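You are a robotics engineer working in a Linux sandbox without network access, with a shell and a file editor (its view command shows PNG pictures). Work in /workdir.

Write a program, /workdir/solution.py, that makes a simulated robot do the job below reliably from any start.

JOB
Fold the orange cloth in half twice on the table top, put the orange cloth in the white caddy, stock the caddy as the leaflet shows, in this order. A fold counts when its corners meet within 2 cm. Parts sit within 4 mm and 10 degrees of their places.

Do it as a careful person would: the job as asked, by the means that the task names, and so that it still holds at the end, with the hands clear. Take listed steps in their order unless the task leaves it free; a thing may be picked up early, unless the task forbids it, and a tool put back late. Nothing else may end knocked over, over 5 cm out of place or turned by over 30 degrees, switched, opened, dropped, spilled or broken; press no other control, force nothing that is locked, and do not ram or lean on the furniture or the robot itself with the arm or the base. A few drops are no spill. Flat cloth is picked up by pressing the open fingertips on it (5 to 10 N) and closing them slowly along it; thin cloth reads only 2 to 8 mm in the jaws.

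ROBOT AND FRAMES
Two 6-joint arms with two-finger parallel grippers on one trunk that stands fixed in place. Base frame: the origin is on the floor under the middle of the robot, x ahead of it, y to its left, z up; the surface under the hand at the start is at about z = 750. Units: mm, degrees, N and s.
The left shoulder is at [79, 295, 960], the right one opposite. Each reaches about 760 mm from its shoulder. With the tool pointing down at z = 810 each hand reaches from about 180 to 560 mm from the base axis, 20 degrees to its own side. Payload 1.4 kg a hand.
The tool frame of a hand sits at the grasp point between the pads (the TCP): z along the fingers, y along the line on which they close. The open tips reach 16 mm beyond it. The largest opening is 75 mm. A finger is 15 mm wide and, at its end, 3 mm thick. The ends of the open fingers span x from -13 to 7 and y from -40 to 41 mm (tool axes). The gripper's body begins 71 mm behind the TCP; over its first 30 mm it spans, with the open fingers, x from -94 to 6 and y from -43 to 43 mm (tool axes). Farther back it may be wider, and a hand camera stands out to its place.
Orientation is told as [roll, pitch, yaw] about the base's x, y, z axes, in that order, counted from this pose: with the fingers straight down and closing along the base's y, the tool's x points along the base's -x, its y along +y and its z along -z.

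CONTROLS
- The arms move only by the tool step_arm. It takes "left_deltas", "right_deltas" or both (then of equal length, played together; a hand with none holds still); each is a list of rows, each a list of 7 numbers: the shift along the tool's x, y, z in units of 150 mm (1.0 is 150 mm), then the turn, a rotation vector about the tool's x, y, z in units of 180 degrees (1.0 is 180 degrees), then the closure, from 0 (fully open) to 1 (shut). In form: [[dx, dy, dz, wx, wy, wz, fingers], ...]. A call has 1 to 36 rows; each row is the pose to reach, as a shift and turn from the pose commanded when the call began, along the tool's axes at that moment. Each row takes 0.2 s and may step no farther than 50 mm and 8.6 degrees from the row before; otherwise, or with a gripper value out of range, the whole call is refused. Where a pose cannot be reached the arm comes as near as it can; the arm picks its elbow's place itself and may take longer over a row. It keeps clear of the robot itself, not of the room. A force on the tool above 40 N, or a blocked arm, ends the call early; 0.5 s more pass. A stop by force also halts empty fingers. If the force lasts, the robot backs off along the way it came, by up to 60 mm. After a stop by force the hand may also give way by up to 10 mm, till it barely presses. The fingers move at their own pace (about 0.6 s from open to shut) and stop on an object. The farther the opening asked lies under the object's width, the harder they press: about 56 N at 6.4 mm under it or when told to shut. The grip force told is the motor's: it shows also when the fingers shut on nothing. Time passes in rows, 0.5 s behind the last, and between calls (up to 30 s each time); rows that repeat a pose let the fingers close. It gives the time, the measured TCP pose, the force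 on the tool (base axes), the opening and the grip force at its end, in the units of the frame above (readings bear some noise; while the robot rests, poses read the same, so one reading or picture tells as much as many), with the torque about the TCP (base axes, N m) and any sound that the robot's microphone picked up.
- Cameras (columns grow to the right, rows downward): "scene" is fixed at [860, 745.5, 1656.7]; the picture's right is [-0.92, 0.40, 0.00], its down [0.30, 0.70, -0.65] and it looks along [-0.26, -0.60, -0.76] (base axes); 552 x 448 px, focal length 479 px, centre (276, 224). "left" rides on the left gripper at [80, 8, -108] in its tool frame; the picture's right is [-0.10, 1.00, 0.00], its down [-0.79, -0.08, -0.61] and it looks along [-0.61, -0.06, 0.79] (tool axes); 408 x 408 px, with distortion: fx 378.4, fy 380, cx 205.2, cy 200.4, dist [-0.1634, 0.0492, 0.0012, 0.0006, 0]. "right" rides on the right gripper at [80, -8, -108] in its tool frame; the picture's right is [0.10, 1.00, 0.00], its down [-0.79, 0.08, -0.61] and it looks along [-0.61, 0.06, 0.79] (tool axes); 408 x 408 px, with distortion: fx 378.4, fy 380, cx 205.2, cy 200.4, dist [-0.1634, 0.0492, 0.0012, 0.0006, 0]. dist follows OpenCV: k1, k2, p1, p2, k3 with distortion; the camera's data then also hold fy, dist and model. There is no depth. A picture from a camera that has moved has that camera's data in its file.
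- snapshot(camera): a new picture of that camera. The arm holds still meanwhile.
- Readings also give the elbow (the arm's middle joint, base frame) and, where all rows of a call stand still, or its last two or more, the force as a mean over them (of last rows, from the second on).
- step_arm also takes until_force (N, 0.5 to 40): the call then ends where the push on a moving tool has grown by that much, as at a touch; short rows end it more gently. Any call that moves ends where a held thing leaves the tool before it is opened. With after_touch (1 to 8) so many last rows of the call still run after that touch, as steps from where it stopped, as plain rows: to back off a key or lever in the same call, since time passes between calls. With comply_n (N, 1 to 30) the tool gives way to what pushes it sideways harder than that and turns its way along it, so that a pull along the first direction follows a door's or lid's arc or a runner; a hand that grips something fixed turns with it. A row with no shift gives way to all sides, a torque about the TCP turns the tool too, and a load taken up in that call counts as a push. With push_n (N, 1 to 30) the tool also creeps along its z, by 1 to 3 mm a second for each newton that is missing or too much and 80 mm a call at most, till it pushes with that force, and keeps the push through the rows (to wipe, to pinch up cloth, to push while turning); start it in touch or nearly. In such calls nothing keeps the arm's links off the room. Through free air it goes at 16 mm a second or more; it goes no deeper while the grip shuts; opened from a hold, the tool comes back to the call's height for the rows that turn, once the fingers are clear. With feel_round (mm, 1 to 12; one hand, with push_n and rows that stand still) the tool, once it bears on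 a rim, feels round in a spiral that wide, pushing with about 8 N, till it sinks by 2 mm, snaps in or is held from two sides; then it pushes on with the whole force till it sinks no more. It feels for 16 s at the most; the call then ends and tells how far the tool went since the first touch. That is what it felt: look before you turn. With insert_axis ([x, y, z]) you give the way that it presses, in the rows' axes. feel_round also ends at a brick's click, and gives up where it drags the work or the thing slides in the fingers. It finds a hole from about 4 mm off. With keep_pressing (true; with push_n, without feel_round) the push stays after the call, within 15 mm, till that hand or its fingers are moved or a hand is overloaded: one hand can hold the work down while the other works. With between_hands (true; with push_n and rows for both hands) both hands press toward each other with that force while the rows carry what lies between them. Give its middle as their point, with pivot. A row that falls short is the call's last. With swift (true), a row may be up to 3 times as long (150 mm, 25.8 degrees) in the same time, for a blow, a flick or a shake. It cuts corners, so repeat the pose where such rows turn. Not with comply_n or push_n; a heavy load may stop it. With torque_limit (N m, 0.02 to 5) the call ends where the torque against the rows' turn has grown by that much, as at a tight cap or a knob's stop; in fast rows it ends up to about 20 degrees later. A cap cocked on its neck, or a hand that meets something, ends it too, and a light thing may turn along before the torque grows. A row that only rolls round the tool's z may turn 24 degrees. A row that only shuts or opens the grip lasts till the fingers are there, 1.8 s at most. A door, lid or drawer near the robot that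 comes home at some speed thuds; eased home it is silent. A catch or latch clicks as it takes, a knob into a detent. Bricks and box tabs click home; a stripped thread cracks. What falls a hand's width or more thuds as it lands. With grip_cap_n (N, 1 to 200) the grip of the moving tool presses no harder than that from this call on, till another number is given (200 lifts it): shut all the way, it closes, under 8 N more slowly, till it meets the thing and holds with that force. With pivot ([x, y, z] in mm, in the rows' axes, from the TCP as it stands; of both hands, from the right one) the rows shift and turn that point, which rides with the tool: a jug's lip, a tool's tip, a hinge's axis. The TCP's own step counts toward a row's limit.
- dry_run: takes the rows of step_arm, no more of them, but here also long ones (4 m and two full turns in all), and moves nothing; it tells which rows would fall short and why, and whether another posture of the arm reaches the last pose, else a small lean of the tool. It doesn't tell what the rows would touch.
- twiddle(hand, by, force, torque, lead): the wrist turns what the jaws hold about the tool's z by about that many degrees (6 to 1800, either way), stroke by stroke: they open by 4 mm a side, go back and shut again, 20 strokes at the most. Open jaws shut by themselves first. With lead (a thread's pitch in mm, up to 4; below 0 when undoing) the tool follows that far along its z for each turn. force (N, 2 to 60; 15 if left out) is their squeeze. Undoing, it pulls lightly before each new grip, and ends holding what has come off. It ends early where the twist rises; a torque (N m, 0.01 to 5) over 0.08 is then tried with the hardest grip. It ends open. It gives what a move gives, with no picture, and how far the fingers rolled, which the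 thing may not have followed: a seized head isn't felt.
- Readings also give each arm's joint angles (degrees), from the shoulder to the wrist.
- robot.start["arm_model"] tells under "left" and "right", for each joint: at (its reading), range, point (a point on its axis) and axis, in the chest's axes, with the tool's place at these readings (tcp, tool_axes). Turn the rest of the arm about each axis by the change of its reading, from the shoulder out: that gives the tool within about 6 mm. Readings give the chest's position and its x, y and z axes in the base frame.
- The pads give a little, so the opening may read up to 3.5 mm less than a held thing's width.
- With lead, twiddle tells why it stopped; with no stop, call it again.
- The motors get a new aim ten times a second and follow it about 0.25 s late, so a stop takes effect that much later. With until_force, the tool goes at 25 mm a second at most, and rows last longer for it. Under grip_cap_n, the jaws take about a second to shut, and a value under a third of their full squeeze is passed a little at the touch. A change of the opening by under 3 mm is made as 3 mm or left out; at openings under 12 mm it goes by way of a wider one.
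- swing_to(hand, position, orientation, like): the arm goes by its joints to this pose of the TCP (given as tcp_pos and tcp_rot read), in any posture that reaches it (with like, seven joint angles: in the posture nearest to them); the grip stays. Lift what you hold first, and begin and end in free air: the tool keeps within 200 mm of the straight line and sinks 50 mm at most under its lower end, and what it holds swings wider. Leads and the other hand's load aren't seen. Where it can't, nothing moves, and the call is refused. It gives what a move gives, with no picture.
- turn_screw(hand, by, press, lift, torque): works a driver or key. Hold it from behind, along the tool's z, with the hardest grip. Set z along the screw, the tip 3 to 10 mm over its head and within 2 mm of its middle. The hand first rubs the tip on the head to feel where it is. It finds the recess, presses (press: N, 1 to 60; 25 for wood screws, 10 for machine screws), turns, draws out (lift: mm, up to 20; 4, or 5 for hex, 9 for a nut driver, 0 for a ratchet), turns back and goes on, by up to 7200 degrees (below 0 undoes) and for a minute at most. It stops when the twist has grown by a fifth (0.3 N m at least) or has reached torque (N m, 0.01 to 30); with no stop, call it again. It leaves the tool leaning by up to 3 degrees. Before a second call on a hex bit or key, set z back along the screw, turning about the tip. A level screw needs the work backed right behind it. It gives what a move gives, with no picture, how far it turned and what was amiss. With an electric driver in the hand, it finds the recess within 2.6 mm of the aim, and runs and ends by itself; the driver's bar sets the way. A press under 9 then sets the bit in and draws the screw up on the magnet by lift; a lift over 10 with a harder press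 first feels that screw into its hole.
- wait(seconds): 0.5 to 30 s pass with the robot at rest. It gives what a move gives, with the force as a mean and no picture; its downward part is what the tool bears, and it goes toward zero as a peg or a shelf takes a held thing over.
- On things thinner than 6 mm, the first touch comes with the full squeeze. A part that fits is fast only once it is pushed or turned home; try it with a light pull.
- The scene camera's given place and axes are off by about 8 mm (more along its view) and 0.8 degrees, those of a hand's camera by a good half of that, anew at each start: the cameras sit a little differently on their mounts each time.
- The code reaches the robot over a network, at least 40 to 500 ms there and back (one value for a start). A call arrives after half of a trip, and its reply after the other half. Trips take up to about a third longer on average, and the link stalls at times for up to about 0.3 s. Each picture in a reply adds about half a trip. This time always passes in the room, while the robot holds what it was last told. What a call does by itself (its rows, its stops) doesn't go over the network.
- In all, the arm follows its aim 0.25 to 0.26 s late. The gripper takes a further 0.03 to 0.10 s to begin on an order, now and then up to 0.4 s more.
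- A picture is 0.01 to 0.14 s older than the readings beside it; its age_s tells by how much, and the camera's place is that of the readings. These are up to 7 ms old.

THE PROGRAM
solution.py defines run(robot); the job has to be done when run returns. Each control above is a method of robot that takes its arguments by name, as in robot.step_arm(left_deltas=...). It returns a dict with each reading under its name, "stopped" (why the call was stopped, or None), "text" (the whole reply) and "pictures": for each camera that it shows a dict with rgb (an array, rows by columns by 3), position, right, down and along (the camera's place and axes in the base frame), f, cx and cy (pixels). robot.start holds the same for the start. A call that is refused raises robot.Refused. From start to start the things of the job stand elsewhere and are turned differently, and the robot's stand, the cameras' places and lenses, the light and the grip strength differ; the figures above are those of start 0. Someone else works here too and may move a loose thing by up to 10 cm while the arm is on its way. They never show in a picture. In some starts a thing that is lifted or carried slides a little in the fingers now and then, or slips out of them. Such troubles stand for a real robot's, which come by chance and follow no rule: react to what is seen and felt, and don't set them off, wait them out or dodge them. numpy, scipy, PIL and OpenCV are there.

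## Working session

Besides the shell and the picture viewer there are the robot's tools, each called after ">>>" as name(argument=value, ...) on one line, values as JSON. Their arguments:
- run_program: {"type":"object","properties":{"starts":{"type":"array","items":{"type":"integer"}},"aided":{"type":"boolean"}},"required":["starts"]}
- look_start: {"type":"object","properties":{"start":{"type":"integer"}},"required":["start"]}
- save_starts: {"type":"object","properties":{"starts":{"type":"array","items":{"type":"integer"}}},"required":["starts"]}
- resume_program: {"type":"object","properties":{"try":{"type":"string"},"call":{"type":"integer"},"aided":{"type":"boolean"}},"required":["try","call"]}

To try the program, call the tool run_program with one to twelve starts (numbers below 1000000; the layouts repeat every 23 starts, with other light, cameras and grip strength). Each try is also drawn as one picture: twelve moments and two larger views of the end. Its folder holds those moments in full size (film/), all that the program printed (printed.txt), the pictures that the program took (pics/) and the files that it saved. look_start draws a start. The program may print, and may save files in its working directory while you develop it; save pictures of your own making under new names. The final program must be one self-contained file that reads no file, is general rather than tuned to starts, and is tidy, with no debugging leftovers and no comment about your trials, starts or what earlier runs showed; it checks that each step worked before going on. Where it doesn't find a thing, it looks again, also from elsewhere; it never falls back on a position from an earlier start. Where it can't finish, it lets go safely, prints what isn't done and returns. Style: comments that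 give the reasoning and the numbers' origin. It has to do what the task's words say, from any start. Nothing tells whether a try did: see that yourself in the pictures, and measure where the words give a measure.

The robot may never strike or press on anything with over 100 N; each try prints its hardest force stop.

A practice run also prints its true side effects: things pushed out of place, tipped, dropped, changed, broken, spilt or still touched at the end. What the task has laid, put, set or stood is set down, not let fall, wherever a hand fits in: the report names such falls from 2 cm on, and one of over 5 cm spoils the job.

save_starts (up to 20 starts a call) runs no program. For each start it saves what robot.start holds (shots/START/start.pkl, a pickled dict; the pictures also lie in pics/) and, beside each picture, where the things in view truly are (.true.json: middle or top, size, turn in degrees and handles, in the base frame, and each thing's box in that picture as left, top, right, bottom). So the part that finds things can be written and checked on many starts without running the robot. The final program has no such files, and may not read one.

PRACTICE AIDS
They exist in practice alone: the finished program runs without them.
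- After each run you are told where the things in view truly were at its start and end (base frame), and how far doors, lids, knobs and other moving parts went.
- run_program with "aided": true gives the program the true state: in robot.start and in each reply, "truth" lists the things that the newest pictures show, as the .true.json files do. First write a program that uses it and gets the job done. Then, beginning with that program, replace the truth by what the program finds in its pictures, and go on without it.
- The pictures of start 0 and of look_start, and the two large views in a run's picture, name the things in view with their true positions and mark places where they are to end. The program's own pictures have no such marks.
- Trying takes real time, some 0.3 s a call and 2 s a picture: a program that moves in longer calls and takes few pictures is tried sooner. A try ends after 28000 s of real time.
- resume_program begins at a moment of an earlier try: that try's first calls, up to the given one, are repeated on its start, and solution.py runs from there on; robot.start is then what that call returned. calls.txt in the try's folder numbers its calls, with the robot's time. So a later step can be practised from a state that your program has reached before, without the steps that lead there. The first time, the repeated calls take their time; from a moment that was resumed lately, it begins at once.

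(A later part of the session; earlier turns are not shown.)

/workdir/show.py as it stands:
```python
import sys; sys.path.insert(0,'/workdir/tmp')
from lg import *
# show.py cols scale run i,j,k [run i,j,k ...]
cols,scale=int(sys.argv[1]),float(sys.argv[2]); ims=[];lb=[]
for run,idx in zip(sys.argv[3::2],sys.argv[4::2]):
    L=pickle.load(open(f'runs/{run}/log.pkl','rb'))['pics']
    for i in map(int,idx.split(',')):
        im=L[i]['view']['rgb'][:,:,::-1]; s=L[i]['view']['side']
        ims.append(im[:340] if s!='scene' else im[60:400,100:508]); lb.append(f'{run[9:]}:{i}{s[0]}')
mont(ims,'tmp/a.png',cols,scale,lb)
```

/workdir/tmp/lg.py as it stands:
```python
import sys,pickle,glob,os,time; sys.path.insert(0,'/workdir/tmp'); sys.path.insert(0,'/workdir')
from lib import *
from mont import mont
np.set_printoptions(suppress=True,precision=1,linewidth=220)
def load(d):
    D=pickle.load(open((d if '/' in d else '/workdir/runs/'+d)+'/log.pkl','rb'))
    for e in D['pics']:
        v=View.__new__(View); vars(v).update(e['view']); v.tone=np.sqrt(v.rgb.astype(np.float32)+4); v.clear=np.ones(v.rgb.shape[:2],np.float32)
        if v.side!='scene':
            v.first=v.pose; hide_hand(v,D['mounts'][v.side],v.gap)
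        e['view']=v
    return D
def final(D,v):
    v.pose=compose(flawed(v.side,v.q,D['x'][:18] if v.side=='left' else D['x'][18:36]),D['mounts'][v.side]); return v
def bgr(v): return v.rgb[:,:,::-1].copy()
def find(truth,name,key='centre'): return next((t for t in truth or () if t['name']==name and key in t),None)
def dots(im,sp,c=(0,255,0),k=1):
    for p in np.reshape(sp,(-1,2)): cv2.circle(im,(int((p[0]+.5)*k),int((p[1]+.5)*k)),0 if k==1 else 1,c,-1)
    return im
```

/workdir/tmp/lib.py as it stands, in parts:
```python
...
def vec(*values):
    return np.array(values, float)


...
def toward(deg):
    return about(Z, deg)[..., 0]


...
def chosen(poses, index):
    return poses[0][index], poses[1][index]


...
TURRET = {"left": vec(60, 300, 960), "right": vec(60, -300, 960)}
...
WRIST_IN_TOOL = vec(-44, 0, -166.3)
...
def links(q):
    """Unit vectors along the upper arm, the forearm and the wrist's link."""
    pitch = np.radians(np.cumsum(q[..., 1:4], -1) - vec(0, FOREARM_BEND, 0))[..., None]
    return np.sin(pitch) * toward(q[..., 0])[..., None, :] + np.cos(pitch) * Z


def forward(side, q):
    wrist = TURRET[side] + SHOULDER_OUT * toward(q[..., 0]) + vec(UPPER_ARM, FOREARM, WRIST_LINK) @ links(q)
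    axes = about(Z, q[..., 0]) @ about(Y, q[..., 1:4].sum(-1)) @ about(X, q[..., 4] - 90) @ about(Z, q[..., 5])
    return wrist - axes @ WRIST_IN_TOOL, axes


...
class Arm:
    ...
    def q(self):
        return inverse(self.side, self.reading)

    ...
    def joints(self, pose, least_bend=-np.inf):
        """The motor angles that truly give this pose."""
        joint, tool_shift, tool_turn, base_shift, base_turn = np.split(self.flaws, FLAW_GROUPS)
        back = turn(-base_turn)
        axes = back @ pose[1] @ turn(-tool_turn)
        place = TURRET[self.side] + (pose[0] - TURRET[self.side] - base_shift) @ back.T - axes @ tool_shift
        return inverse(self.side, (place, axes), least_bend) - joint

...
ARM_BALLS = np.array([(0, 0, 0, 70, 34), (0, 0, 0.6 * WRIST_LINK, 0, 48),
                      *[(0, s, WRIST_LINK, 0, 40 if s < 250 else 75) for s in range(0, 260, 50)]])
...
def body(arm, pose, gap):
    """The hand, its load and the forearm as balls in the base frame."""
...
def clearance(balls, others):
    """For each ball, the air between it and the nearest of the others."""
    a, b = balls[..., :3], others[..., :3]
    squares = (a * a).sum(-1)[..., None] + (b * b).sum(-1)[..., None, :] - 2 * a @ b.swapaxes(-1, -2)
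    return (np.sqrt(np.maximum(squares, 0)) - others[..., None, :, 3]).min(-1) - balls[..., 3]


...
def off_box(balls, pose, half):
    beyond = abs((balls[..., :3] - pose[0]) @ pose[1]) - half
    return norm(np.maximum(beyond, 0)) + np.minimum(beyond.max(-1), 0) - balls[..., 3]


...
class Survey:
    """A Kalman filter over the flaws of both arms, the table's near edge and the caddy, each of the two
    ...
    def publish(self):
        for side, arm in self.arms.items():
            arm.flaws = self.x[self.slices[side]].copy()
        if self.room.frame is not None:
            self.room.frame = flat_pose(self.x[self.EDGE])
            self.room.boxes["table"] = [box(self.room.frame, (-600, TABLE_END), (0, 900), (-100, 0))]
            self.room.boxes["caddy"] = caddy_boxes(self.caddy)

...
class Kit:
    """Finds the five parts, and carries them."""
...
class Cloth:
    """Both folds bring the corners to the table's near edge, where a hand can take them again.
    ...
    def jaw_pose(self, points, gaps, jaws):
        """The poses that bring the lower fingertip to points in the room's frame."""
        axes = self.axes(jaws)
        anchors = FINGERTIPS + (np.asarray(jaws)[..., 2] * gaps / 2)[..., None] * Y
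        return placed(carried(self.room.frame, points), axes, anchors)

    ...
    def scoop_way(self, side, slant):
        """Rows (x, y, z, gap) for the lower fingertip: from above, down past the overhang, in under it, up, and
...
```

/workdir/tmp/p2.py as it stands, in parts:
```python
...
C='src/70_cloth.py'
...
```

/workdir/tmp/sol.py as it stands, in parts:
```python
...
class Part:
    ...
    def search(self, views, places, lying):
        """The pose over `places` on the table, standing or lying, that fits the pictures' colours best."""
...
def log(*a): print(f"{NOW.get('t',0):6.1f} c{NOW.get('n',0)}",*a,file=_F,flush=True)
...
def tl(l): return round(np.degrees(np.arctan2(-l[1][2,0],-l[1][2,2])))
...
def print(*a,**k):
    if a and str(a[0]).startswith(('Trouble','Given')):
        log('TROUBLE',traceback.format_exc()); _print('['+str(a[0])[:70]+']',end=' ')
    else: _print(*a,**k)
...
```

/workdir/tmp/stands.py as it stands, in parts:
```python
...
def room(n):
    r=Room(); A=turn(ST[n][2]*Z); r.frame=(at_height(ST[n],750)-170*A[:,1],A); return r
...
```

View /workdir/tmp/a.png

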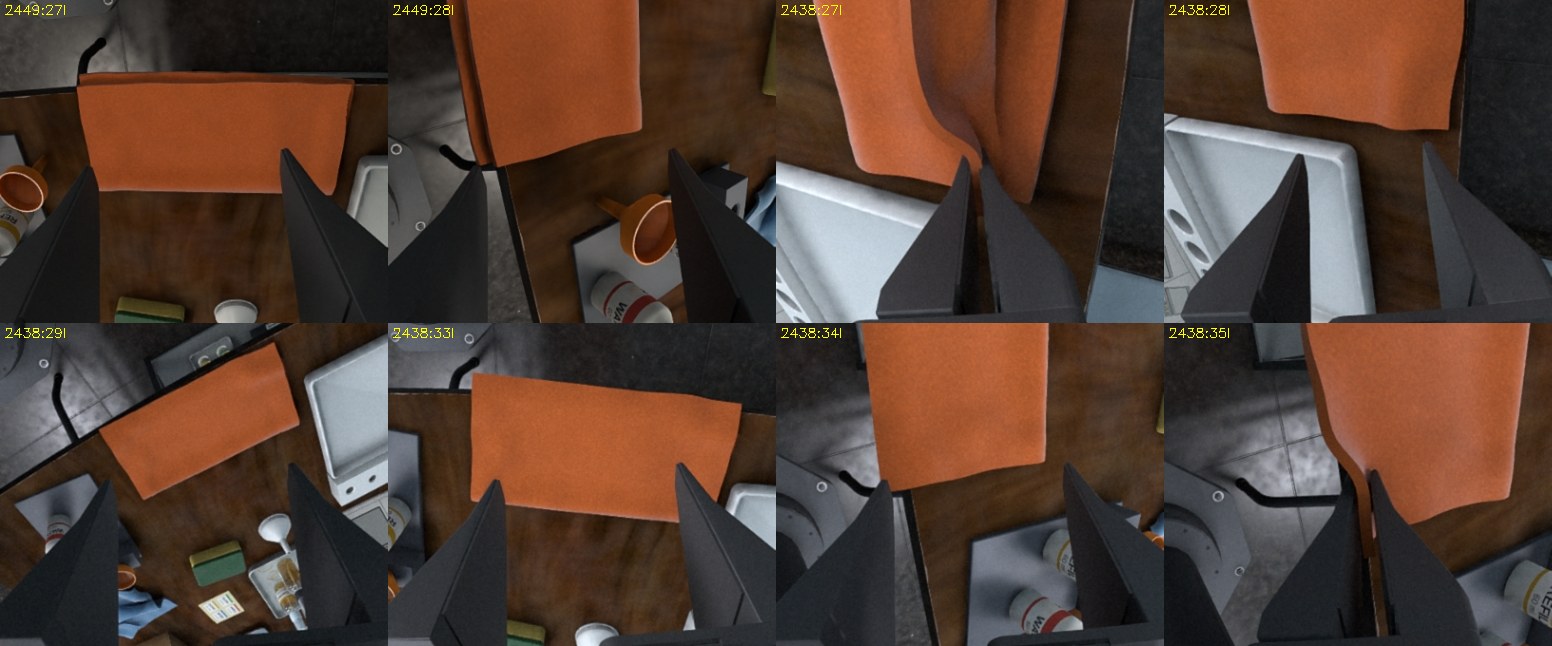

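```bash
cd /workdir; cat > tmp/f1.py <<'EOF'
import sys,re,glob,numpy as np
np.set_printoptions(suppress=True,linewidth=200,precision=0)
def T(l): return np.array([[float(x) for x in c.split(',')] for c in l.split(' T ')[-1].split()[:4]])
rows=[]
for d in sorted(sum([glob.glob(f'/workdir/runs/{r}_start*') for r in sys.argv[1:]],[])):
    L=[l.replace('array','').replace('np.float64','') for l in open(d+'/log.txt')]
    try:
        a=next(i for i,l in enumerate(L) if '## scoop True' in l); b=next(i for i,l in enumerate(L) if 'STATE laid' in l); c=next(i for i,l in enumerate(L) if 'STATE free' in l)
    except StopIteration: continue
    looks=[i for i in range(a,b) if '## rim_below' in L[i]]
    def tips(i):
        o={}
        for l in L[:i][::-1]:
            m=re.search(r' go (.) \d+ \[(.*?)\]',l)
            if m and m[1] not in o: o[m[1]]=np.array(m[2].split(),float)
            if len(o)==2: return np.array([o['l'],o['r']])
    K,A,B=T(L[looks[-1]]),T(L[b]),T(L[c]); tp=tips(looks[-1]); tl=tips(b)
    J=re.findall(r"\('.', -?1, \(\[(.*?)\]\), ([\d.]+)",L[a])
    print(d[-13:],'looks',len(looks)//2,'lying',K[[3,2],1],'tip-lying',tp[:,1]-K[[3,2],1],'z',tp[:,2],'lay tip-lying',tl[:,1]-A[[3,2],1],'bottom moved',B[[3,2],1]-K[[3,2],1],'free dy',B[[0,1],1]-B[[3,2],1],'dx',B[[0,1],0]-B[[3,2],0],[j[0].replace(' ','').replace('.','')+'/'+j[1] for j in J])
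    rows.append(np.r_[tp[:,1]-K[[3,2],1],tl[:,1]-A[[3,2],1],B[[0,1],1]-B[[3,2],1]])
R=np.array(rows); np.set_printoptions(precision=2)
for e in (0,1):
    X=np.c_[R[:,e],R[:,1-e],R[:,2+e],np.ones(len(R))]; w=np.linalg.lstsq(X,R[:,4+e],rcond=None)[0]; print(w,(X@w-R[:,4+e]).std(),R[:,4+e].std())
EOF
python tmp/f1.py 038 039
```

```text
038_start2416 looks 1 lying [15.  5.] tip-lying [44. 51.] z [71. 69.] lay tip-lying [12. 11.] bottom moved [-1. -3.] free dy [-2. -2.] dx [ 0. -1.] ['40,-10,1/2.6', '35,-40,1/2.6']
038_start2417 looks 1 lying [ 6. 29.] tip-lying [48. 29.] z [68. 68.] lay tip-lying [ 8. 11.] bottom moved [3. 2.] free dy [ -6. -16.] dx [1. 0.] ['40,0,1/2.6', '40,-30,1/3.0']
038_start2418 looks 1 lying [31.  8.] tip-lying [33. 48.] z [72. 67.] lay tip-lying [24. 16.] bottom moved [-1. -1.] free dy [-8.  2.] dx [ 3. -3.] ['40,-10,1/2.6', '35,-40,1/2.2']
038_start2424 looks 1 lying [15. 17.] tip-lying [45. 45.] z [70. 69.] lay tip-lying [15. 21.] bottom moved [-1. -6.] free dy [-1. -2.] dx [-2. -5.] ['40,-10,1/2.6', '35,-40,1/2.7']
038_start2427 looks 1 lying [31.  9.] tip-lying [30. 51.] z [69. 68.] lay tip-lying [16. 16.] bottom moved [ 5. -2.] free dy [-7. -2.] dx [-2. -2.] ['40,0,1/2.7', '40,-30,1/2.5']
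038_start2432 looks 1 lying [16.  2.] tip-lying [38. 56.] z [68. 68.] lay tip-lying [6. 9.] bottom moved [-3. -3.] free dy [-1.  1.] dx [-3.  0.] ['40,20,-1/2.5', '40,-20,1/2.2']
038_start2433 looks 1 lying [14.  2.] tip-lying [39. 55.] z [70. 68.] lay tip-lying [10. 20.] bottom moved [2. 0.] free dy [-7.  3.] dx [4. 4.] ['45,10,1/2.4', '25,-10,1/3.4']
038_start2436 looks 1 lying [ 3. 37.] tip-lying [52. 20.] z [67. 66.] lay tip-lying [13. 13.] bottom moved [1. 2.] free dy [ -7. -14.] dx [-1. -2.] ['35,0,1/2.5', '25,-40,1/2.8']
039_start2438 looks 1 lying [29. 19.] tip-lying [31. 36.] z [71. 68.] lay tip-lying [19. 30.] bottom moved [ 4. -8.] free dy [-26. -16.] dx [4. 2.] ['40,0,1/2.9', '30,-30,1/2.6']
039_start2440 looks 1 lying [21. 19.] tip-lying [36. 37.] z [70. 67.] lay tip-lying [16. 16.] bottom moved [8. 1.] free dy [  2. -10.] dx [ -6. -12.] ['40,0,1/2.4', '40,-30,1/2.6']
039_start2442 looks 1 lying [21. 17.] tip-lying [38. 42.] z [71. 68.] lay tip-lying [26. 26.] bottom moved [-13.   4.] free dy [-1.  3.] dx [4. 5.] ['40,10,1/2.5', '25,-10,1/3.5']
039_start2445 looks 1 lying [14. 17.] tip-lying [44. 42.] z [68. 70.] lay tip-lying [20. 20.] bottom moved [ 5. -1.] free dy [ 6. -9.] dx [-10. -10.] ['40,-10,1/2.4', '40,-40,1/2.4']
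039_start2449 looks 1 lying [-4.  0.] tip-lying [62. 51.] z [69. 69.] lay tip-lying [19. 18.] bottom moved [ 2. -6.] free dy [2. 8.] dx [4. 2.] ['40,10,1/2.7', '30,-20,1/3.1']
039_start2451 looks 1 lying [ 4. 44.] tip-lying [49. 19.] z [70. 70.] lay tip-lying [20. 26.] bottom moved [0. 1.] free dy [-11. -12.] dx [9. 3.] ['40,0,1/2.7', '30,-40,1/3.8']
039_start2455 looks 1 lying [11.  5.] tip-lying [47. 51.] z [71. 68.] lay tip-lying [10. 18.] bottom moved [5. 3.] free dy [1. 4.] dx [2. 2.] ['40,30,-1/2.4', '40,-10,1/2.2']
039_start2456 looks 1 lying [26.  2.] tip-lying [37. 55.] z [69. 67.] lay tip-lying [16. 44.] bottom moved [ 15. -11.] free dy [-8.  5.] dx [5. 7.] ['45,10,1/2.7', '25,-10,1/3.5']
[  0.46   0.28   0.04 -36.62] 5.851887369331573 7.149082108914403
[  0.62   0.32   0.16 -46.52] 3.5547830859554788 7.785954902900478
```

```bash
cd /workdir; cat > tmp/bd.py <<'EOF'
import pickle,numpy as np,sys
exec(open('/workdir/tmp/lib.py').read())
np.set_printoptions(suppress=True,precision=0,linewidth=200)
for run,pic in (('039_start2442',29),('039_start2456',30),('039_start2449',28),('039_start2438',34)):
    E=pickle.load(open(f'runs/{run}/log.pkl','rb')); e=E['pics'][pic]
    class R0: start=pickle.load(open(f'/workdir/shots/{int(run.split("start")[1])%23}/start.pkl','rb'))
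    S=Survey(R0); S.x=e['x']; S.room.frame=e['frame']; S.publish(); K=Kit(S); C=Cloth(K); C.layers=2; C.corners=vec((141,-4),(387,-18))
    a=S.arms['left']
    for jaws in (vec(30,-10,-1),vec(35,-10,-1)):
        w=C.scoop_way(1,jaws[0]); P=C.jaw_pose(w[:,:3],w[:,3],np.tile(jaws,(7,1)))
        for i in (0,2,6):
            p=chosen(P,i); q=a.joints(p); rd=forward('left',q); B=body(a,rd,60)
            L=links(q); sh=TURRET['left']+20*toward(q[0]); ua=np.array([np.r_[sh+s*L[0],0] for s in range(0,264,20)])
            nb=len(B)-len(ARM_BALLS)
            cb=off_box(B,*S.room.boxes['beam'][0]); ct=clearance(B,S.room.things['turrets']); cu=clearance(B[:nb+2],ua)
            print(run[-4:],jaws,i,'q',q,'tcp',rd[0],'wrist',rd[0]+rd[1]@WRIST_IN_TOOL,'beam',cb.min().round(),cb.argmin()-nb,'turret',ct.min().round(),ct.argmin()-nb,B[ct.argmin()],'upper',cu.min().round(),cu.argmin()-nb)
EOF
python tmp/bd.py; grep -h "## rolling" runs/039_start2456/log.txt | cut -c1-120; cat exp/d1.py | head -40
```

```text
2442 [ 30. -10.  -1.] 0 q [-63.  11. 136.   6.  72.  70.] tcp [293.  37. 844.] wrist [189.  44. 981.] beam -1.0 -28 turret 136.0 4 [ 141.  139. 1115.   40.] upper 183.0 1
2442 [ 30. -10.  -1.] 2 q [-63.  27. 140. -14.  72.  70.] tcp [293.  36. 766.] wrist [189.  42. 903.] beam -3.0 -28 turret 126.0 4 [ 154.  113. 1058.   40.] upper 180.0 1
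2442 [ 30. -10.  -1.] 6 q [-63.  26. 136. -10.  73.  71.] tcp [303.  26. 779.] wrist [199.  33. 915.] beam 7.0 -28 turret 135.0 4 [ 159.  109. 1067.   40.] upper 189.0 1
2442 [ 35. -10.  -1.] 0 q [-64.   9. 141.  -2.  70.  70.] tcp [291.  39. 846.] wrist [179.  54. 975.] beam -5.0 -28 turret 123.0 4 [ 132.  151. 1111.   40.] upper 171.0 1
2442 [ 35. -10.  -1.] 2 q [-64.  29. 144. -25.  70.  70.] tcp [291.  37. 764.] wrist [179.  52. 893.] beam -8.0 -6 turret 112.0 3 [ 154.  103. 1003.   40.] upper 169.0 1
2442 [ 35. -10.  -1.] 6 q [-63.  26. 141. -20.  71.  71.] tcp [301.  28. 778.] wrist [188.  43. 907.] beam 2.0 -6 turret 122.0 4 [ 151.  117. 1060.   40.] upper 177.0 1
2456 [ 30. -10.  -1.] 0 q [-64.  10. 136.   5.  72.  70.] tcp [291.  31. 849.] wrist [185.  41. 983.] beam -0.0 -28 turret 136.0 4 [ 138.  139. 1116.   40.] upper 183.0 1
2456 [ 30. -10.  -1.] 2 q [-64.  27. 140. -15.  71.  70.] tcp [291.  30. 771.] wrist [184.  39. 905.] beam -6.0 -28 turret 125.0 4 [ 150.  112. 1060.   40.] upper 180.0 1
2456 [ 30. -10.  -1.] 6 q [-64.  26. 136. -11.  72.  71.] tcp [301.  20. 783.] wrist [195.  30. 918.] beam 5.0 -28 turret 135.0 4 [ 156.  108. 1068.   40.] upper 188.0 1
2456 [ 35. -10.  -1.] 0 q [-65.   8. 141.  -3.  69.  70.] tcp [289.  33. 851.] wrist [174.  51. 978.] beam -4.0 -28 turret 123.0 4 [ 129.  151. 1112.   40.] upper 172.0 1
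2456 [ 35. -10.  -1.] 2 q [-66.  28. 145. -26.  69.  70.] tcp [289.  32. 768.] wrist [174.  49. 895.] beam -12.0 -6 turret 112.0 3 [ 150.  102. 1004.   40.] upper 169.0 1
2456 [ 35. -10.  -1.] 6 q [-65.  26. 141. -21.  70.  71.] tcp [299.  22. 783.] wrist [184.  40. 910.] beam -2.0 -6 turret 121.0 4 [ 147.  117. 1061.   40.] upper 177.0 1
2449 [ 30. -10.  -1.] 0 q [-57.   6. 141.  -1.  74.  78.] tcp [320.  57. 857.] wrist [208.  72. 986.] beam 25.0 -28 turret 123.0 4 [ 147.  167. 1117.   40.] upper 171.0 1
2449 [ 30. -10.  -1.] 2 q [-57.  25. 145. -23.  74.  78.] tcp [320.  55. 778.] wrist [208.  70. 907.] beam 20.0 -6 turret 110.0 3 [ 175.  121. 1015.   40.] upper 167.0 1
2449 [ 30. -10.  -1.] 6 q [-57.  23. 142. -18.  75.  78.] tcp [330.  45. 791.] wrist [218.  60. 920.] beam 31.0 -6 turret 122.0 4 [ 169.  134. 1069.   40.] upper 176.0 1
2449 [ 35. -10.  -1.] 0 q [-58.   4. 146.  -9.  73.  78.] tcp [318.  60. 860.] wrist [198.  82. 981.] beam 21.0 -28 turret 109.0 3 [ 155.  150. 1075.   40.] upper 158.0 1
2449 [ 35. -10.  -1.] 2 q [-58.  27. 150. -34.  73.  77.] tcp [318.  57. 776.] wrist [197.  80. 897.] beam 14.0 -6 turret 94.0 3 [ 165.  131. 1003.   40.] upper 155.0 1
2449 [ 35. -10.  -1.] 6 q [-57.  24. 147. -29.  73.  78.] tcp [327.  48. 791.] wrist [207.  71. 912.] beam 23.0 -6 turret 105.0 3 [ 172.  126. 1016.   40.] upper 163.0 1
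2438 [ 30. -10.  -1.] 0 q [-43.  -4. 153.  -3.  82.  93.] tcp [333. 137. 853.] wrist [221. 150. 983.] beam 34.0 -28 turret 85.0 3 [ 164.  203. 1080.   40.] upper 131.0 1
2438 [ 30. -10.  -1.] 2 q [-43.  21. 158. -33.  82.  93.] tcp [333. 135. 773.] wrist [222. 149. 903.] beam 32.0 -6 turret 66.0 2 [191. 177. 964.  40.] upper 124.0 1
2438 [ 30. -10.  -1.] 6 q [-43.  18. 154. -26.  82.  93.] tcp [343. 125. 786.] wrist [232. 139. 916.] beam 42.0 -6 turret 79.0 3 [ 188.  180. 1023.   40.] upper 136.0 1
2438 [ 35. -10.  -1.] 0 q [-43.  -7. 158. -11.  82.  93.] tcp [330. 139. 856.] wrist [211. 160. 978.] beam 31.0 -28 turret 67.0 3 [ 152.  215. 1072.   40.] upper 114.0 1
2438 [ 35. -10.  -1.] 2 q [-43.  25. 162. -46.  82.  93.] tcp [331. 138. 771.] wrist [211. 159. 893.] beam 21.0 -8 turret 45.0 2 [177. 191. 950.  40.] upper 110.0 1
2438 [ 35. -10.  -1.] 6 q [-43.  20. 159. -38.  82.  93.] tcp [341. 128. 786.] wrist [221. 150. 907.] beam 35.0 -6 turret 60.0 2 [187. 182. 965.  40.] upper 120.0 1
  70.9 c37 ## rolling 73.4 -1 left [40. 20.  1.] [ 30. -20.  -1.] 0.7s
  70.9 c37 ## rolling 16.2 1 left [ 25. -10.  -1.] [50. 10.  1.] 0.6s
 200.8 c98 ## rolling 54.2 1 left [ 30. -10.  -1.] [60.  17.1  1. ] 0.6s
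 215.6 c105 ## rolling 41.3 1 left [ 30. -10.  -1.] [60.  17.5  1. ] 0.7s
 328.8 c162 ## rolling 77.0 1 left [ 30. -10.  -1.] [60.  15.1  1. ] 0.7s
def run(robot):
    rng=np.random.default_rng(START); A={s:Arm(robot,s) for s in TURRET}; R=Room(A); out=[]
    for s,a in A.items(): a.swing(PARKED[s])
    def rnd(a,p):
        for _ in range(50):
            M=tool(a.bearing(p)+rng.uniform(-80,80),rng.uniform(-10,70),rng.uniform(-115,115))
            if joint_room(a.joints((p,M))).min()>3: return p,M
    def thin(w,n): return [w[i] for i in np.linspace(0,len(w)-1,n+1)[1:].round().astype(int)]
    def beam(a,p,g): b=body(a,p,g); return min(off_box(b,*R.boxes['beam'][0]).min(),clearance(b,R.things['turrets']).min())
    while len(out)<650:
        a=A[rng.choice(list(A))]; o=R.other(a); sg=1 if a.side=='left' else -1; ga,go=rng.choice([4,40,75],2)
        if len(out)%3:
            po=rnd(o,vec(rng.uniform(280,560),-sg*rng.uniform(-250,200),rng.uniform(760,980)))
            if po is None or beam(o,po,go)<30: continue
            pa=rnd(a,po[0]+vec(rng.uniform(-220,220),sg*rng.uniform(20,330),rng.uniform(-60,60)))
            if pa is None or beam(a,pa,ga)<30: continue
            bo=body(o,po,go); ba=body(a,pa,ga); g=clearance(ba,bo)
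            if not 70<g.min()<100: continue
            d=unit(unit(bo[clearance(bo,ba).argmin(),:3]-ba[g.argmin(),:3])+.3*rng.normal(size=3))
        else:
            po=PARKED[o.side]; pa=rnd(a,vec(rng.uniform(200,420),sg*rng.uniform(-150,500),rng.uniform(720,900)))
            if pa is None or not 35<beam(a,pa,ga)<60: continue
            d=unit(vec(-1,rng.uniform(-.3,.3),rng.uniform(-.7,.1)))
        fine=[shifted(pa,d*6*k) for k in range(1,19)]
        if joint_room(a.joints(stacked(fine))).min()<1: continue
        wa=thin(a.arc(a.reading,shifted(pa,-40*d)),8)+[pa]; wo=thin(o.arc(o.reading,po),8)
        W={a:[a.reading]*8+wa+fine,o:wo+[po]*27}
        try: r=robot.dry_run(**{x.side+'_deltas':[x.row(p,ga if x is a else go) for p in w] for x,w in W.items()})
        except robot.Refused as e: out.append(('refused',str(e))); continue
        out.append((a.side,ga,go,W[a][16:],po,r['text'],{s:apart(x.command,x.reading) for s,x in A.items()}))
    pickle.dump(out,open('dry.pkl','wb')); print([o[5][:200] for o in out if len(o)>2][:3],sum(len(o)==2 for o in out))
```

```bash
cd /workdir; f(){ grep -v "^  File\|^    \|vantage\|see_edge\|route" | sed 's/array//g; s/np.float64//g' | cut -c1-${1:-200}; }; echo == 2440; sed -n '/@@ clear/,/## scoop True/p' runs/039_start2440/log.txt | grep "corner\|## measure\|## scoop" | f | head -24; echo == 2451; sed -n '/@@ bru/,$p' runs/039_start2451/log.txt | f 170 | grep -v "see_caddy\|PIC" | head -48
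```

```text
== 2440
  56.1 c25 corner (-1,) [146.9   8.4]
  56.1 c25 corner (1,) [397.2   4. ]
  56.1 c25 ## measure [146.9   8.4 397.2   4. ] T 148,9,4 396,5,3 385,250,3 170,251,3 0.1s
  88.8 c37 corner (-1,) [142.1 -13.7]
  88.8 c37 corner (1,) [391.7 -17.2]
  88.8 c37 ## measure [142.1 -13.7 391.7 -17.2] T 142,-13,0 392,-17,-1 391,227,3 156,229,3 0.1s
  98.6 c40 corner (-1,) [141.1 -14.3]
  98.6 c40 corner (1,) None
  98.6 c41 corner (-1,) [115.7 -12.1]
  98.6 c41 corner (1,) None
  98.6 c42 ## scoop False [('l', -1, ([40.,  0.,  1.]), 57.0, ([165.3, -10.1,  75.9]), None), ('r', 1, ([ 40., -30.,   1.]), 57.0, ([369. , -16.3,  79.8]), None)]
 109.5 c46 corner (-1,) [141.9 -14.2]
 109.5 c46 corner (1,) [391.  -17.3]
 109.5 c46 ## measure [141.9 -14.2 391.  -17.3] T 142,-13,0 392,-17,-1 391,227,3 156,229,3 0.1s
 119.4 c49 corner (-1,) [141.3 -14.3]
 119.4 c49 corner (1,) None
 119.4 c50 corner (-1,) [117.8 -12.1]
 119.4 c50 corner (1,) None
 119.4 c51 ## scoop False [('l', -1, ([40.,  0.,  1.]), 57.0, ([164.2,  -9.5,  77.8]), None), ('r', 1, ([ 40., -30.,   1.]), 57.0, ([368.8, -13.7,  80.1]), None)]
 130.2 c55 corner (-1,) [141.2 -13.1]
 130.2 c55 corner (1,) [390.8 -16.9]
 130.2 c55 ## measure [141.2 -13.1 390.8 -16.9] T 142,-13,0 392,-17,-1 391,227,3 156,229,3 0.1s
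 140.3 c58 corner (-1,) [141.2 -14.4]
 140.3 c58 corner (1,) None
== 2451
 504.6 c286 @@ bru
 504.6 c286 ## wall_grip left [-93.7 -94.8  25.9] 30 0.2s
 508.1 c287   go l 11 [175.8 245.2  63.3] e [-0.3  1.3 -2.6] [0.  0.2 0.6] F [-2.7 -0.6  0.2] gap 74.5  
 511.2 c289   go l 11 [294.2  76.1 174.5] e [-1.  -0.9 -1. ] [-0.3  0.2  0.1] F [ 1.3 -1.1 -0.1] gap 74.5  
 514.0 c291   go l 8 [199.2 -32.8 233. ] e [2.  3.2 4.5] [ 0.9 -1.4  0.9] F [ 1.3 -0.1  0.7] gap 74.5  
 514.0 c292 ## locate [298.5 145.6 -89.7] 0.6s
 517.9 c293   go l 14 [174.9 242.9  64.5] e [-2.1 -0.2 -1.5] [ 0.4  0.2 -0.9] F [-2.6 -0.3 -0.8] gap 74.5  
 519.4 c294   go l 4 [174.4 244.2  32.1] e [-0.6  0.3 -0.9] [-0.   0.4  0. ] F [0.6 0.7 0.9] gap 25.7  
 521.0 c295   go l 4 [175.2 245.3  11.1] e [ 0.3 -0.5  0.1] [-0.  -0.   0.3] F [-0.4  0.7  1.2] gap 25.7  
 522.2 c296   grip [('l', 0, 3.8)] {'grip_cap_n': 200} 
 530.9 c298   go l 37 [-70.   67.9   9.3] e [ -6.5 -27.8  -1.1] [-6.   3.3 -5.9] F [-5.5 -8.4  5.1] gap 4.3  
 532.8 c299   go l 6 [-71.   68.    9.4] e [ -6.4 -26.7  -1.1] [-6.1  2.8 -4.6] F [ -6.8 -10.7  10.9] gap 4.9  
 534.6 c300   go l 6 [-73.4  68.2   9.1] e [ -6.2 -24.4  -1.3] [-5.6  1.9 -1.9] F [ -7.3 -13.6  14.3] gap 5.4  
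 536.1 c301   go l 2 [-69.6  68.8   9.6] e [ 0.5 -3.5  0.6] [-0.8  0.7 -2.9] F [-4.1 -4.2  1.7] gap 4.9  
 537.3 c302   grip [('l', 24, 23.8)]  
 539.0 c303   go l 5 [-77.2  71.1  67.7] e [-0.1 -0.9 -3.9] [-0.4  0.4 -0. ] F [-0.7  0.3 -1. ] gap 23.8  
 541.2 c304   go l 7 [ 97.6 124.  169.8] e [-3.1 -1.3 -0.6] [-0.1  0.6  0. ] F [ 1.6  1.2 -0.3] gap 74.5  
 541.2 c305 ## locate [ 47.  178.2  -9.1] 0.1s
 541.2 c305 ## wall_grip left [-43.7 -94.8  25.9] 30 0.0s
 543.5 c306   go l 7 [-18.9  62.9  64.7] e [-1.5 -2.8 -1.2] [-1.   0.2 -0.5] F [ 0.6 -0.4  0.4] gap 74.5  
 547.0 c308   go l 13 [171.2  -1.4 269. ] e [-2.8 -1.4  0.7] [-0.  -0.6  0.4] F [1.5 0.9 0.4] gap 74.5  
 547.0 c309 ## locate [ 47.5 178.   -9.1] 0.1s
 550.5 c310   go l 13 [-22.5  63.2  66.2] e [-0.7  1.2  0.2] [ 0.3  0.6 -0.3] F [-1.4 -1.8 -0.3] gap 74.5  
 552.0 c311   go l 4 [-21.4  63.   32.3] e [-1.1  0.1 -0.7] [-0.1  0.1  0.3] F [ 0.6 -0.6  1.5] gap 25.7  
 553.4 c312   go l 4 [-21.   64.7  10.6] e [ 0.4 -0.2 -0.5] [ 0.1 -0.4 -0.2] F [0.1 0.6 0.9] gap 25.7  
 554.7 c313   grip [('l', 0, 3.8)] {'grip_cap_n': 200} 
 556.1 c314   go l 4 [-23.   62.5   9.7] e [-11.8 -24.9  -0.8] [-5.5  4.1 -5.5] F [-6.5 -7.5  6.3] gap 4.6  
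 558.0 c315   go l 6 [-23.9  62.2   9.4] e [-11.9 -24.   -1.1] [-5.4  3.7 -3.1] F [ -7.6 -10.5  12. ] gap 5.4  
 559.9 c316   go l 6 [-25.5  62.5   9.6] e [-11.6 -22.5  -0.9] [-4.9  3.1 -1.4] F [ -8.5 -15.5  17.4] gap 5.7  
 561.3 c317   go l 2 [-22.1  62.4  10.1] e [-0.1 -3.2  0.5] [-0.8  0.9 -2.8] F [-3.3 -3.7  1.4] gap 5.1  
 562.5 c318   grip [('l', 24, 24.0)]  
 564.2 c319   go l 5 [-26.6  62.9  65.8] e [-0.5 -0.3 -2.3] [-0.   0.1  0.3] F [ 0.1 -0.1 -1. ] gap 24.0  
 566.2 c320   go l 7 [ 92.6 124.9 168.1] e [-0.5  0.7 -2.2] [0.5 0.4 0.2] F [-0.6 -0.6 -0.7] gap 75.1  
 566.2 c321 ## locate [ 47.  178.5  -9.1] 0.1s
 566.2 c321 ## wall_grip left [-43.7 -94.8  25.9] 30 0.0s
 568.7 c322   go l 7 [-21.5  65.1  68.7] e [ 0.3 -0.4  2.7] [-0.  -0.1 -0.5] F [ 0.  -0.4  0.8] gap 75.1  
 572.2 c324   go l 13 [171.2  -1.6 268. ] e [-2.9 -1.5 -0.3] [-0.   0.   0.4] F [0.6 0.9 0.5] gap 75.1  
 572.2 c325 ## locate [ 47.  178.3  -9.1] 0.1s
 575.7 c326   go l 13 [-20.   63.4  64.4] e [-1.1 -1.8 -1.6] [-0.4  0.6 -0.5] F [-1.4 -1.7  0.6] gap 75.1  
 577.1 c327   go l 4 [-20.9  64.8  32. ] e [ 0.3 -0.9 -0.9] [-0.4  0.1  0.1] F [ 0.1 -0.3  2. ] gap 25.9  
 578.6 c328   go l 4 [-21.2  65.1  10.3] e [ 0.5 -0.6 -0.7] [-0.3 -0.1 -0.2] F [0.2 0.2 0.5] gap 25.9  
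 579.8 c329   grip [('l', 0, 3.8)] {'grip_cap_n': 200} 
 581.3 c330   go l 4 [-23.   62.6   9.3] e [-11.7 -25.   -1.3] [-5.1  3.9 -5.7] F [-6.5 -7.1  4.7] gap 4.6  
 583.1 c331   go l 6 [-24.3  62.5   9.1] e [-11.6 -23.6  -1.4] [-5.4  3.8 -3.1] F [-7.9 -9.5 10. ] gap 5.4  
 584.7 c332   go l 5 [-26.   63.    9.1] e [-11.1 -22.   -1.4] [-5.1  3.2 -1.3] F [ -8.4 -14.   14.8] gap 5.7  
 586.2 c333   go l 2 [-22.9  62.8   9.3] e [-0.2 -2.9  0.3] [-0.8  0.8 -2.8] F [-1.8 -3.   2.1] gap 5.1  
 587.4 c334   grip [('l', 24, 24.0)]  
 589.0 c335   go l 5 [-27.9  65.2  69.3] e [-1.7 -1.4 -2. ] [-0.3  0.5  0.3] F [-0.1  0.7 -0.2] gap 24.0  
```

```bash
cd /workdir; f(){ grep -v "^  File\|^    \|vantage\|see_edge\|route" | sed 's/array//g; s/np.float64//g' | cut -c1-${1:-200}; }; grep "## parts" runs/039_start2445/log.txt | f 400; sed -n '/@@ drawn/,/not found/p' runs/039_start2445/log.txt | f 190 | grep -v see_caddy | head -40; cat tmp/mv.py
```

```text
  40.7 c22 ## parts (([589.3,  95.8,  15.5]), ([-0.9, -0.5,  0. ])) (([524.5, 125.5,   6. ]), ([0., 0., 1.])) (([525.6,  60.4,   6. ]), ([0., 0., 1.])) (([467.6, 200.3,   6. ]), ([0., 0., 1.])) (([567.1, 199.9,   6. ]), ([0., 0., 1.]))
 258.0 c133 @@ drawn
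 258.0 c133 ## plan spray None 0.1s
 258.0 c133 ## plan spray None 0.0s
 258.0 c133 ## plan spray None 0.2s
 258.0 c133 ## plan spray ('right', 65, ([-1., -7., 44.]), ([665.4, 187.3,   0. ])) 0.2s
 258.0 c133 ## plan spray ('right', 60, ([-0., -7., 45.]), ([665.4, 187.3,   0. ])) 0.5s
 258.0 c133 ## plan spray ('right', -65, ([-0., -7., 44.]), ([665.4, 187.3,   0. ])) 0.3s
 258.0 c133 ## plan spray None 0.3s
 258.0 c133 ## plan spray ('right', -30, ([ 1., -4., 60.]), ([665.4, 187.3,   0. ])) 0.5s
 258.0 c133 ## plan spray None 0.1s
 258.0 c133 ## plan spray None 0.1s
 258.0 c133 ## plan spray None 0.2s
 258.0 c133 ## plan spray None 0.1s
 258.0 c133 ## plan spray None 0.1s
 258.0 c133 ## plan spray None 0.2s
 258.0 c133 ## plan spray None 0.2s
 258.0 c133 ## plan spray None 0.2s
 258.0 c133 ## plan spray None 0.2s
 258.0 c133 ## plan spray None 0.3s
 258.0 c133 ## plan spray None 0.1s
 258.0 c133 ## plan spray ('right', -65, ([-1., -7., 44.]), ([665.4, 187.3,   0. ])) 0.1s
 258.0 c133 ## plan spray ('right', -35, ([-1., -5., 60.]), ([665.4, 187.3,   0. ])) 0.4s
 258.0 c133 ## plan spray ('right', 55, ([-0., -7., 58.]), ([665.4, 187.3,   0. ])) 0.5s
 258.0 c133 ## plan spray ('right', -65, ([-1., -7., 56.]), ([665.4, 187.3,   0. ])) 0.1s
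 258.0 c133 ## plan spray ('left', 90, ([-1., -8., 14.]), ([587.4,  71.8,  17.5])) 0.2s
 258.0 c133 ## plan spray ('left', 90, ([-1., -8., 14.]), ([587.4,  71.8,  17.5])) 0.3s
 268.1 c134   go l 19 [601.1 109.7  70. ] e [ 1.3 -2.3 -1.8] [-0.4 -0.1 -0.1] F [-1.3  3.5  0. ] gap 68.9  
 268.1 c135 PIC 44 left lay_out
 268.1 c135 ## check spray 0.28 [592.6 104.3  15.5] [-2.  -6.4  0. ] 0.0 0.1s
 269.6 c136   go l 4 [605.3 100.1  22. ] e [-2.3  1.5 -3.4] [-0.   0.2 -0.1] F [0.7 0.2 0. ] gap 48.9  
 270.9 c137   go l 4 [603.8 102.3   8.7] e [ 1.5 -1.4  1.1] [-0.1 -0.2  0.1] F [-0.4  0.7  0.6] gap 48.9  
 272.7 c138   grip [('l', 0, 29.7)] {'grip_cap_n': 45} 
 274.6 c139   go l 6 [600.8  98.9  47.2] e [-0.1  2.9 -4.6] [0.7 0.3 0. ] F [-0.2  0.  -1.4] gap 29.7  
 276.3 c140   go l 6 [595.1  72.7  40.3] e [ 1.7  2.4 -3.7] [ 0.4  0.2 -0.6] F [ 0.7 -1.7 -1.6] gap 29.7  
 278.5 c141   go l 8 [598.7  72.3   6.6] e [-1.2  0.2  2.6] [0.3 0.1 0.1] F [ 0.5 -0.3  5.1] gap 29.7  
 279.4 c142   go l 2 [599.2  71.6   6.4] e [-0.8  0.2 -0.2] [ 0.1  0.1 -0.1] F [-0.1 -1.8  4.7] gap 29.7  
 280.4 c143   grip [('l', (43.0), 42.4)]  
 281.9 c144   go l 5 [599.3  73.6  41.3] e [-1.7  0.5 -0.3] [ 0.2  0.1 -0.6] F [ 0.   0.  -1.2] gap 42.7  
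 283.3 c145   go l 4 [596.2  81.3  73.5] e [1.3 0.2 2.4] [ 0.  -0.2 -0.4] F [ 0.1 -1.2 -1. ] gap 62.6  
 283.3 c146 PIC 45 left lay_out
import sys; sys.path.insert(0,'/workdir/tmp')
from lg import *
# when did things move?
for run in sys.argv[1:]:
    D=pickle.load(open(f'/workdir/runs/{run}/log.pkl','rb')); last={}
    for i,e in enumerate(D['pics']):
        for t in e['truth'] or ():
            if 'centre' in t and t['name'] in ('sealed blue spray','small refill bottle','small water bottle','orange funnel','neck brush','kit board','white caddy'):
                c=np.array(t['centre']); n=t['name']
                if n in last and np.linalg.norm(c-last[n][0])>2.5:
                    F=e['frame']; print(run[-4:],n,'t',last[n][1],'->',e['t'],'pic',i,((last[n][0]-F[0])@F[1]).round(),((c-F[0])@F[1]).round(),'tilt',round(t.get('tilt',0)))
                last[n]=(c,e['t'])
```

```bash
cd /workdir; f(){ grep -v "^  File\|^    \|vantage\|see_edge" | sed 's/array//g; s/np.float64//g' | cut -c1-${1:-200}; }; python tmp/mv.py 039_start2445 | head; sed -n '/PIC 45 left/,/not found/p' runs/039_start2445/log.txt | f 150 | grep -v "see_caddy\|plan spray" | head -44;  python show.py 4 0.95 039_start2440 20,21 039_start2445 45,46,47,48 039_start2451 70,71
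```

```text
2445 small water bottle t 108.0 -> 112.2 pic 20 [522.  65.  50.] [ 462. -166. -732.] tilt 90
2445 white caddy t 238.4 -> 258.0 pic 43 [ -1. 188.  18.] [289. 136.  18.] tilt 0
2445 sealed blue spray t 268.1 -> 283.3 pic 45 [638.  89.  16.] [632.  81.  15.] tilt 90
2445 sealed blue spray t 349.1 -> 367.9 pic 59 [632.  81.  15.] [652. 172.  15.] tilt 90
2445 sealed blue spray t 375.3 -> 387.2 pic 61 [652. 172.  15.] [584.  41.  74.] tilt 2
2445 sealed blue spray t 387.2 -> 395.6 pic 62 [584.  41.  74.] [567.  35.  58.] tilt 0
2445 sealed blue spray t 405.0 -> 417.6 pic 65 [567.  35.  58.] [381. 220. 134.] tilt 0
2445 sealed blue spray t 417.6 -> 419.6 pic 66 [381. 220. 134.] [385. 229. 112.] tilt 0
2445 sealed blue spray t 419.6 -> 438.1 pic 67 [385. 229. 112.] [385. 233.  62.] tilt 0
2445 small refill bottle t 440.9 -> 450.1 pic 69 [519. 129.  50.] [381. 177. 123.] tilt 0
 283.3 c146 PIC 45 left lay_out
 283.3 c146 ## check spray 0.29 [584.9  68.6  15.5] [1.6 3.6 0. ] 0.0 0.1s
 283.3 c146 TROUBLE Traceback (most recent call last):
<run_path>.Cramped: no hand can take the spray and set it down

 283.3 c146 ## plan water bottle ('right', 13, ([-3.,  0., 56.]), ([665.4, 187.3,   0. ])) 0.3s
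 283.3 c146 ## plan water bottle ('right', 13, ([-3.,  0., 56.]), ([665.4, 187.3,   0. ])) 0.3s
 283.3 c146 route (21, (0.0)) 0.00s
 283.3 c146 route (23, (0.0)) 0.01s
 289.4 c147   go l 24 [ 269.3 -318.1  237.4] e [-0.3 -0.7  3.1] [ 0.5 -0.2  0.1] F [0.9 0.3 0.2] gap 62.6  
 289.4 c147 route (21, (0.0)) 0.01s
 293.1 c148   go r 15 [536.5  51.  108. ] e [-2.1  0.5 -1.3] [-0.   0.6  0.3] F [-1.5 -1.7  0.2] gap 74.0  
 293.1 c149 PIC 46 right make_room
 293.1 c149 ## check water bottle 0.02 [506.   65.5   6. ] [14.  11.3  0. ] 6.0 0.1s
 293.1 c149 route (5, (0.0)) 0.00s
 295.0 c150   go r 6 [605.6 100.7 258.4] e [-4.4 -3.3  2.1] [-0.8 -0.3  0.3] F [-0.2  0.6 -2. ] gap 74.0  
 295.0 c151 PIC 47 right take
 295.0 c151 route (24, (0.0)) 0.00s
 299.5 c152   go r 19 [590.2 186.1 254.8] e [-5.6 -3.  -1. ] [-0.9  1.5 -0.3] F [-0.4 -1.4 -1.7] gap 74.0  
 299.5 c153 PIC 48 right take
 299.5 c153 ## check water bottle 0.0 [226.  44.   3.] [ 0. -0.  0.] 3.0 0.0s
 299.5 c153 ## check water bottle 0.0 [226.  44.   3.] [0. 0. 0.] 3.0 0.0s
 299.5 c153 ## check water bottle 0.01 [186.7 120.5  21. ] [-5.1 -2.5  0. ] 3.0 0.0s
 299.5 c153 ## check water bottle -1.0 [181.3 122.2  21. ] [0. 0. 0.] 3.0 0.0s
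 299.5 c153 route (11, (0.0)) 0.00s
 302.2 c154   go r 8 [668.5 109.5 224.1] e [-0.9  1.5  5. ] [ 0.6 -0.   0.8] F [1.4 0.7 0.4] gap 74.0  
 302.2 c155 PIC 49 right take
 302.2 c155 ## check water bottle -1.0 [-182.   -8.    3.] [0. 0. 0.] 3.0 0.0s
 302.2 c155 ## check water bottle -1.0 [-182.   -8.    3.] [0. 0. 0.] 3.0 0.0s
 302.2 c155 ## check water bottle 0.04 [-182.1   -8.     3. ] [0.1 0.1 0. ] 3.0 0.0s
 302.2 c155 ## check water bottle -1.0 [-249.3  -53.    21. ] [0. 0. 0.] 3.0 0.0s
 302.2 c155 ## check water bottle -1.0 [-249.3  -53.    21. ] [0. 0. 0.] 3.0 0.0s
 302.2 c155 ## check water bottle 0.01 [-249.3  -53.    21. ] [-0.  0.  0.] 3.0 0.1s
 302.2 c155 route (16, (0.0)) 0.01s
 307.4 c156   go l 19 [360.9  38.9 245.9] e [-0.3  0.  -3.5] [0.1 0.7 0.1] F [-2.6  2.  -1.6] gap 74.5  
 307.4 c157 PIC 50 left take
 307.4 c157 ## check water bottle -1.0 [-182.   -8.    3.] [0. 0. 0.] 3.0 0.0s
 307.4 c157 ## check water bottle -1.0 [-182.   -8.    3.] [0. 0. 0.] 3.0 0.0s
 307.4 c157 ## check water bottle 0.04 [-182.1   -8.     3. ] [0.1 0.1 0. ] 3.0 0.0s
 307.4 c157 ## check water bottle -1.0 [-182.   -8.    3.] [0. 0. 0.] 3.0 0.0s
 307.4 c157 ## check water bottle -1.0 [-249.3  -53.    21. ] [0. 0. 0.] 3.0 0.0s
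 307.4 c157 ## check water bottle -1.0 [-249.3  -53.    21. ] [0. 0. 0.] 3.0 0.0s
 307.4 c157 ## check water bottle 0.01 [-249.3  -53.    21. ] [-0.  0.  0.] 3.0 0.0s
 307.4 c157 ## check water bottle -1.0 [-249.3  -53.    21. ] [0. 0. 0.] 3.0 0.0s
```

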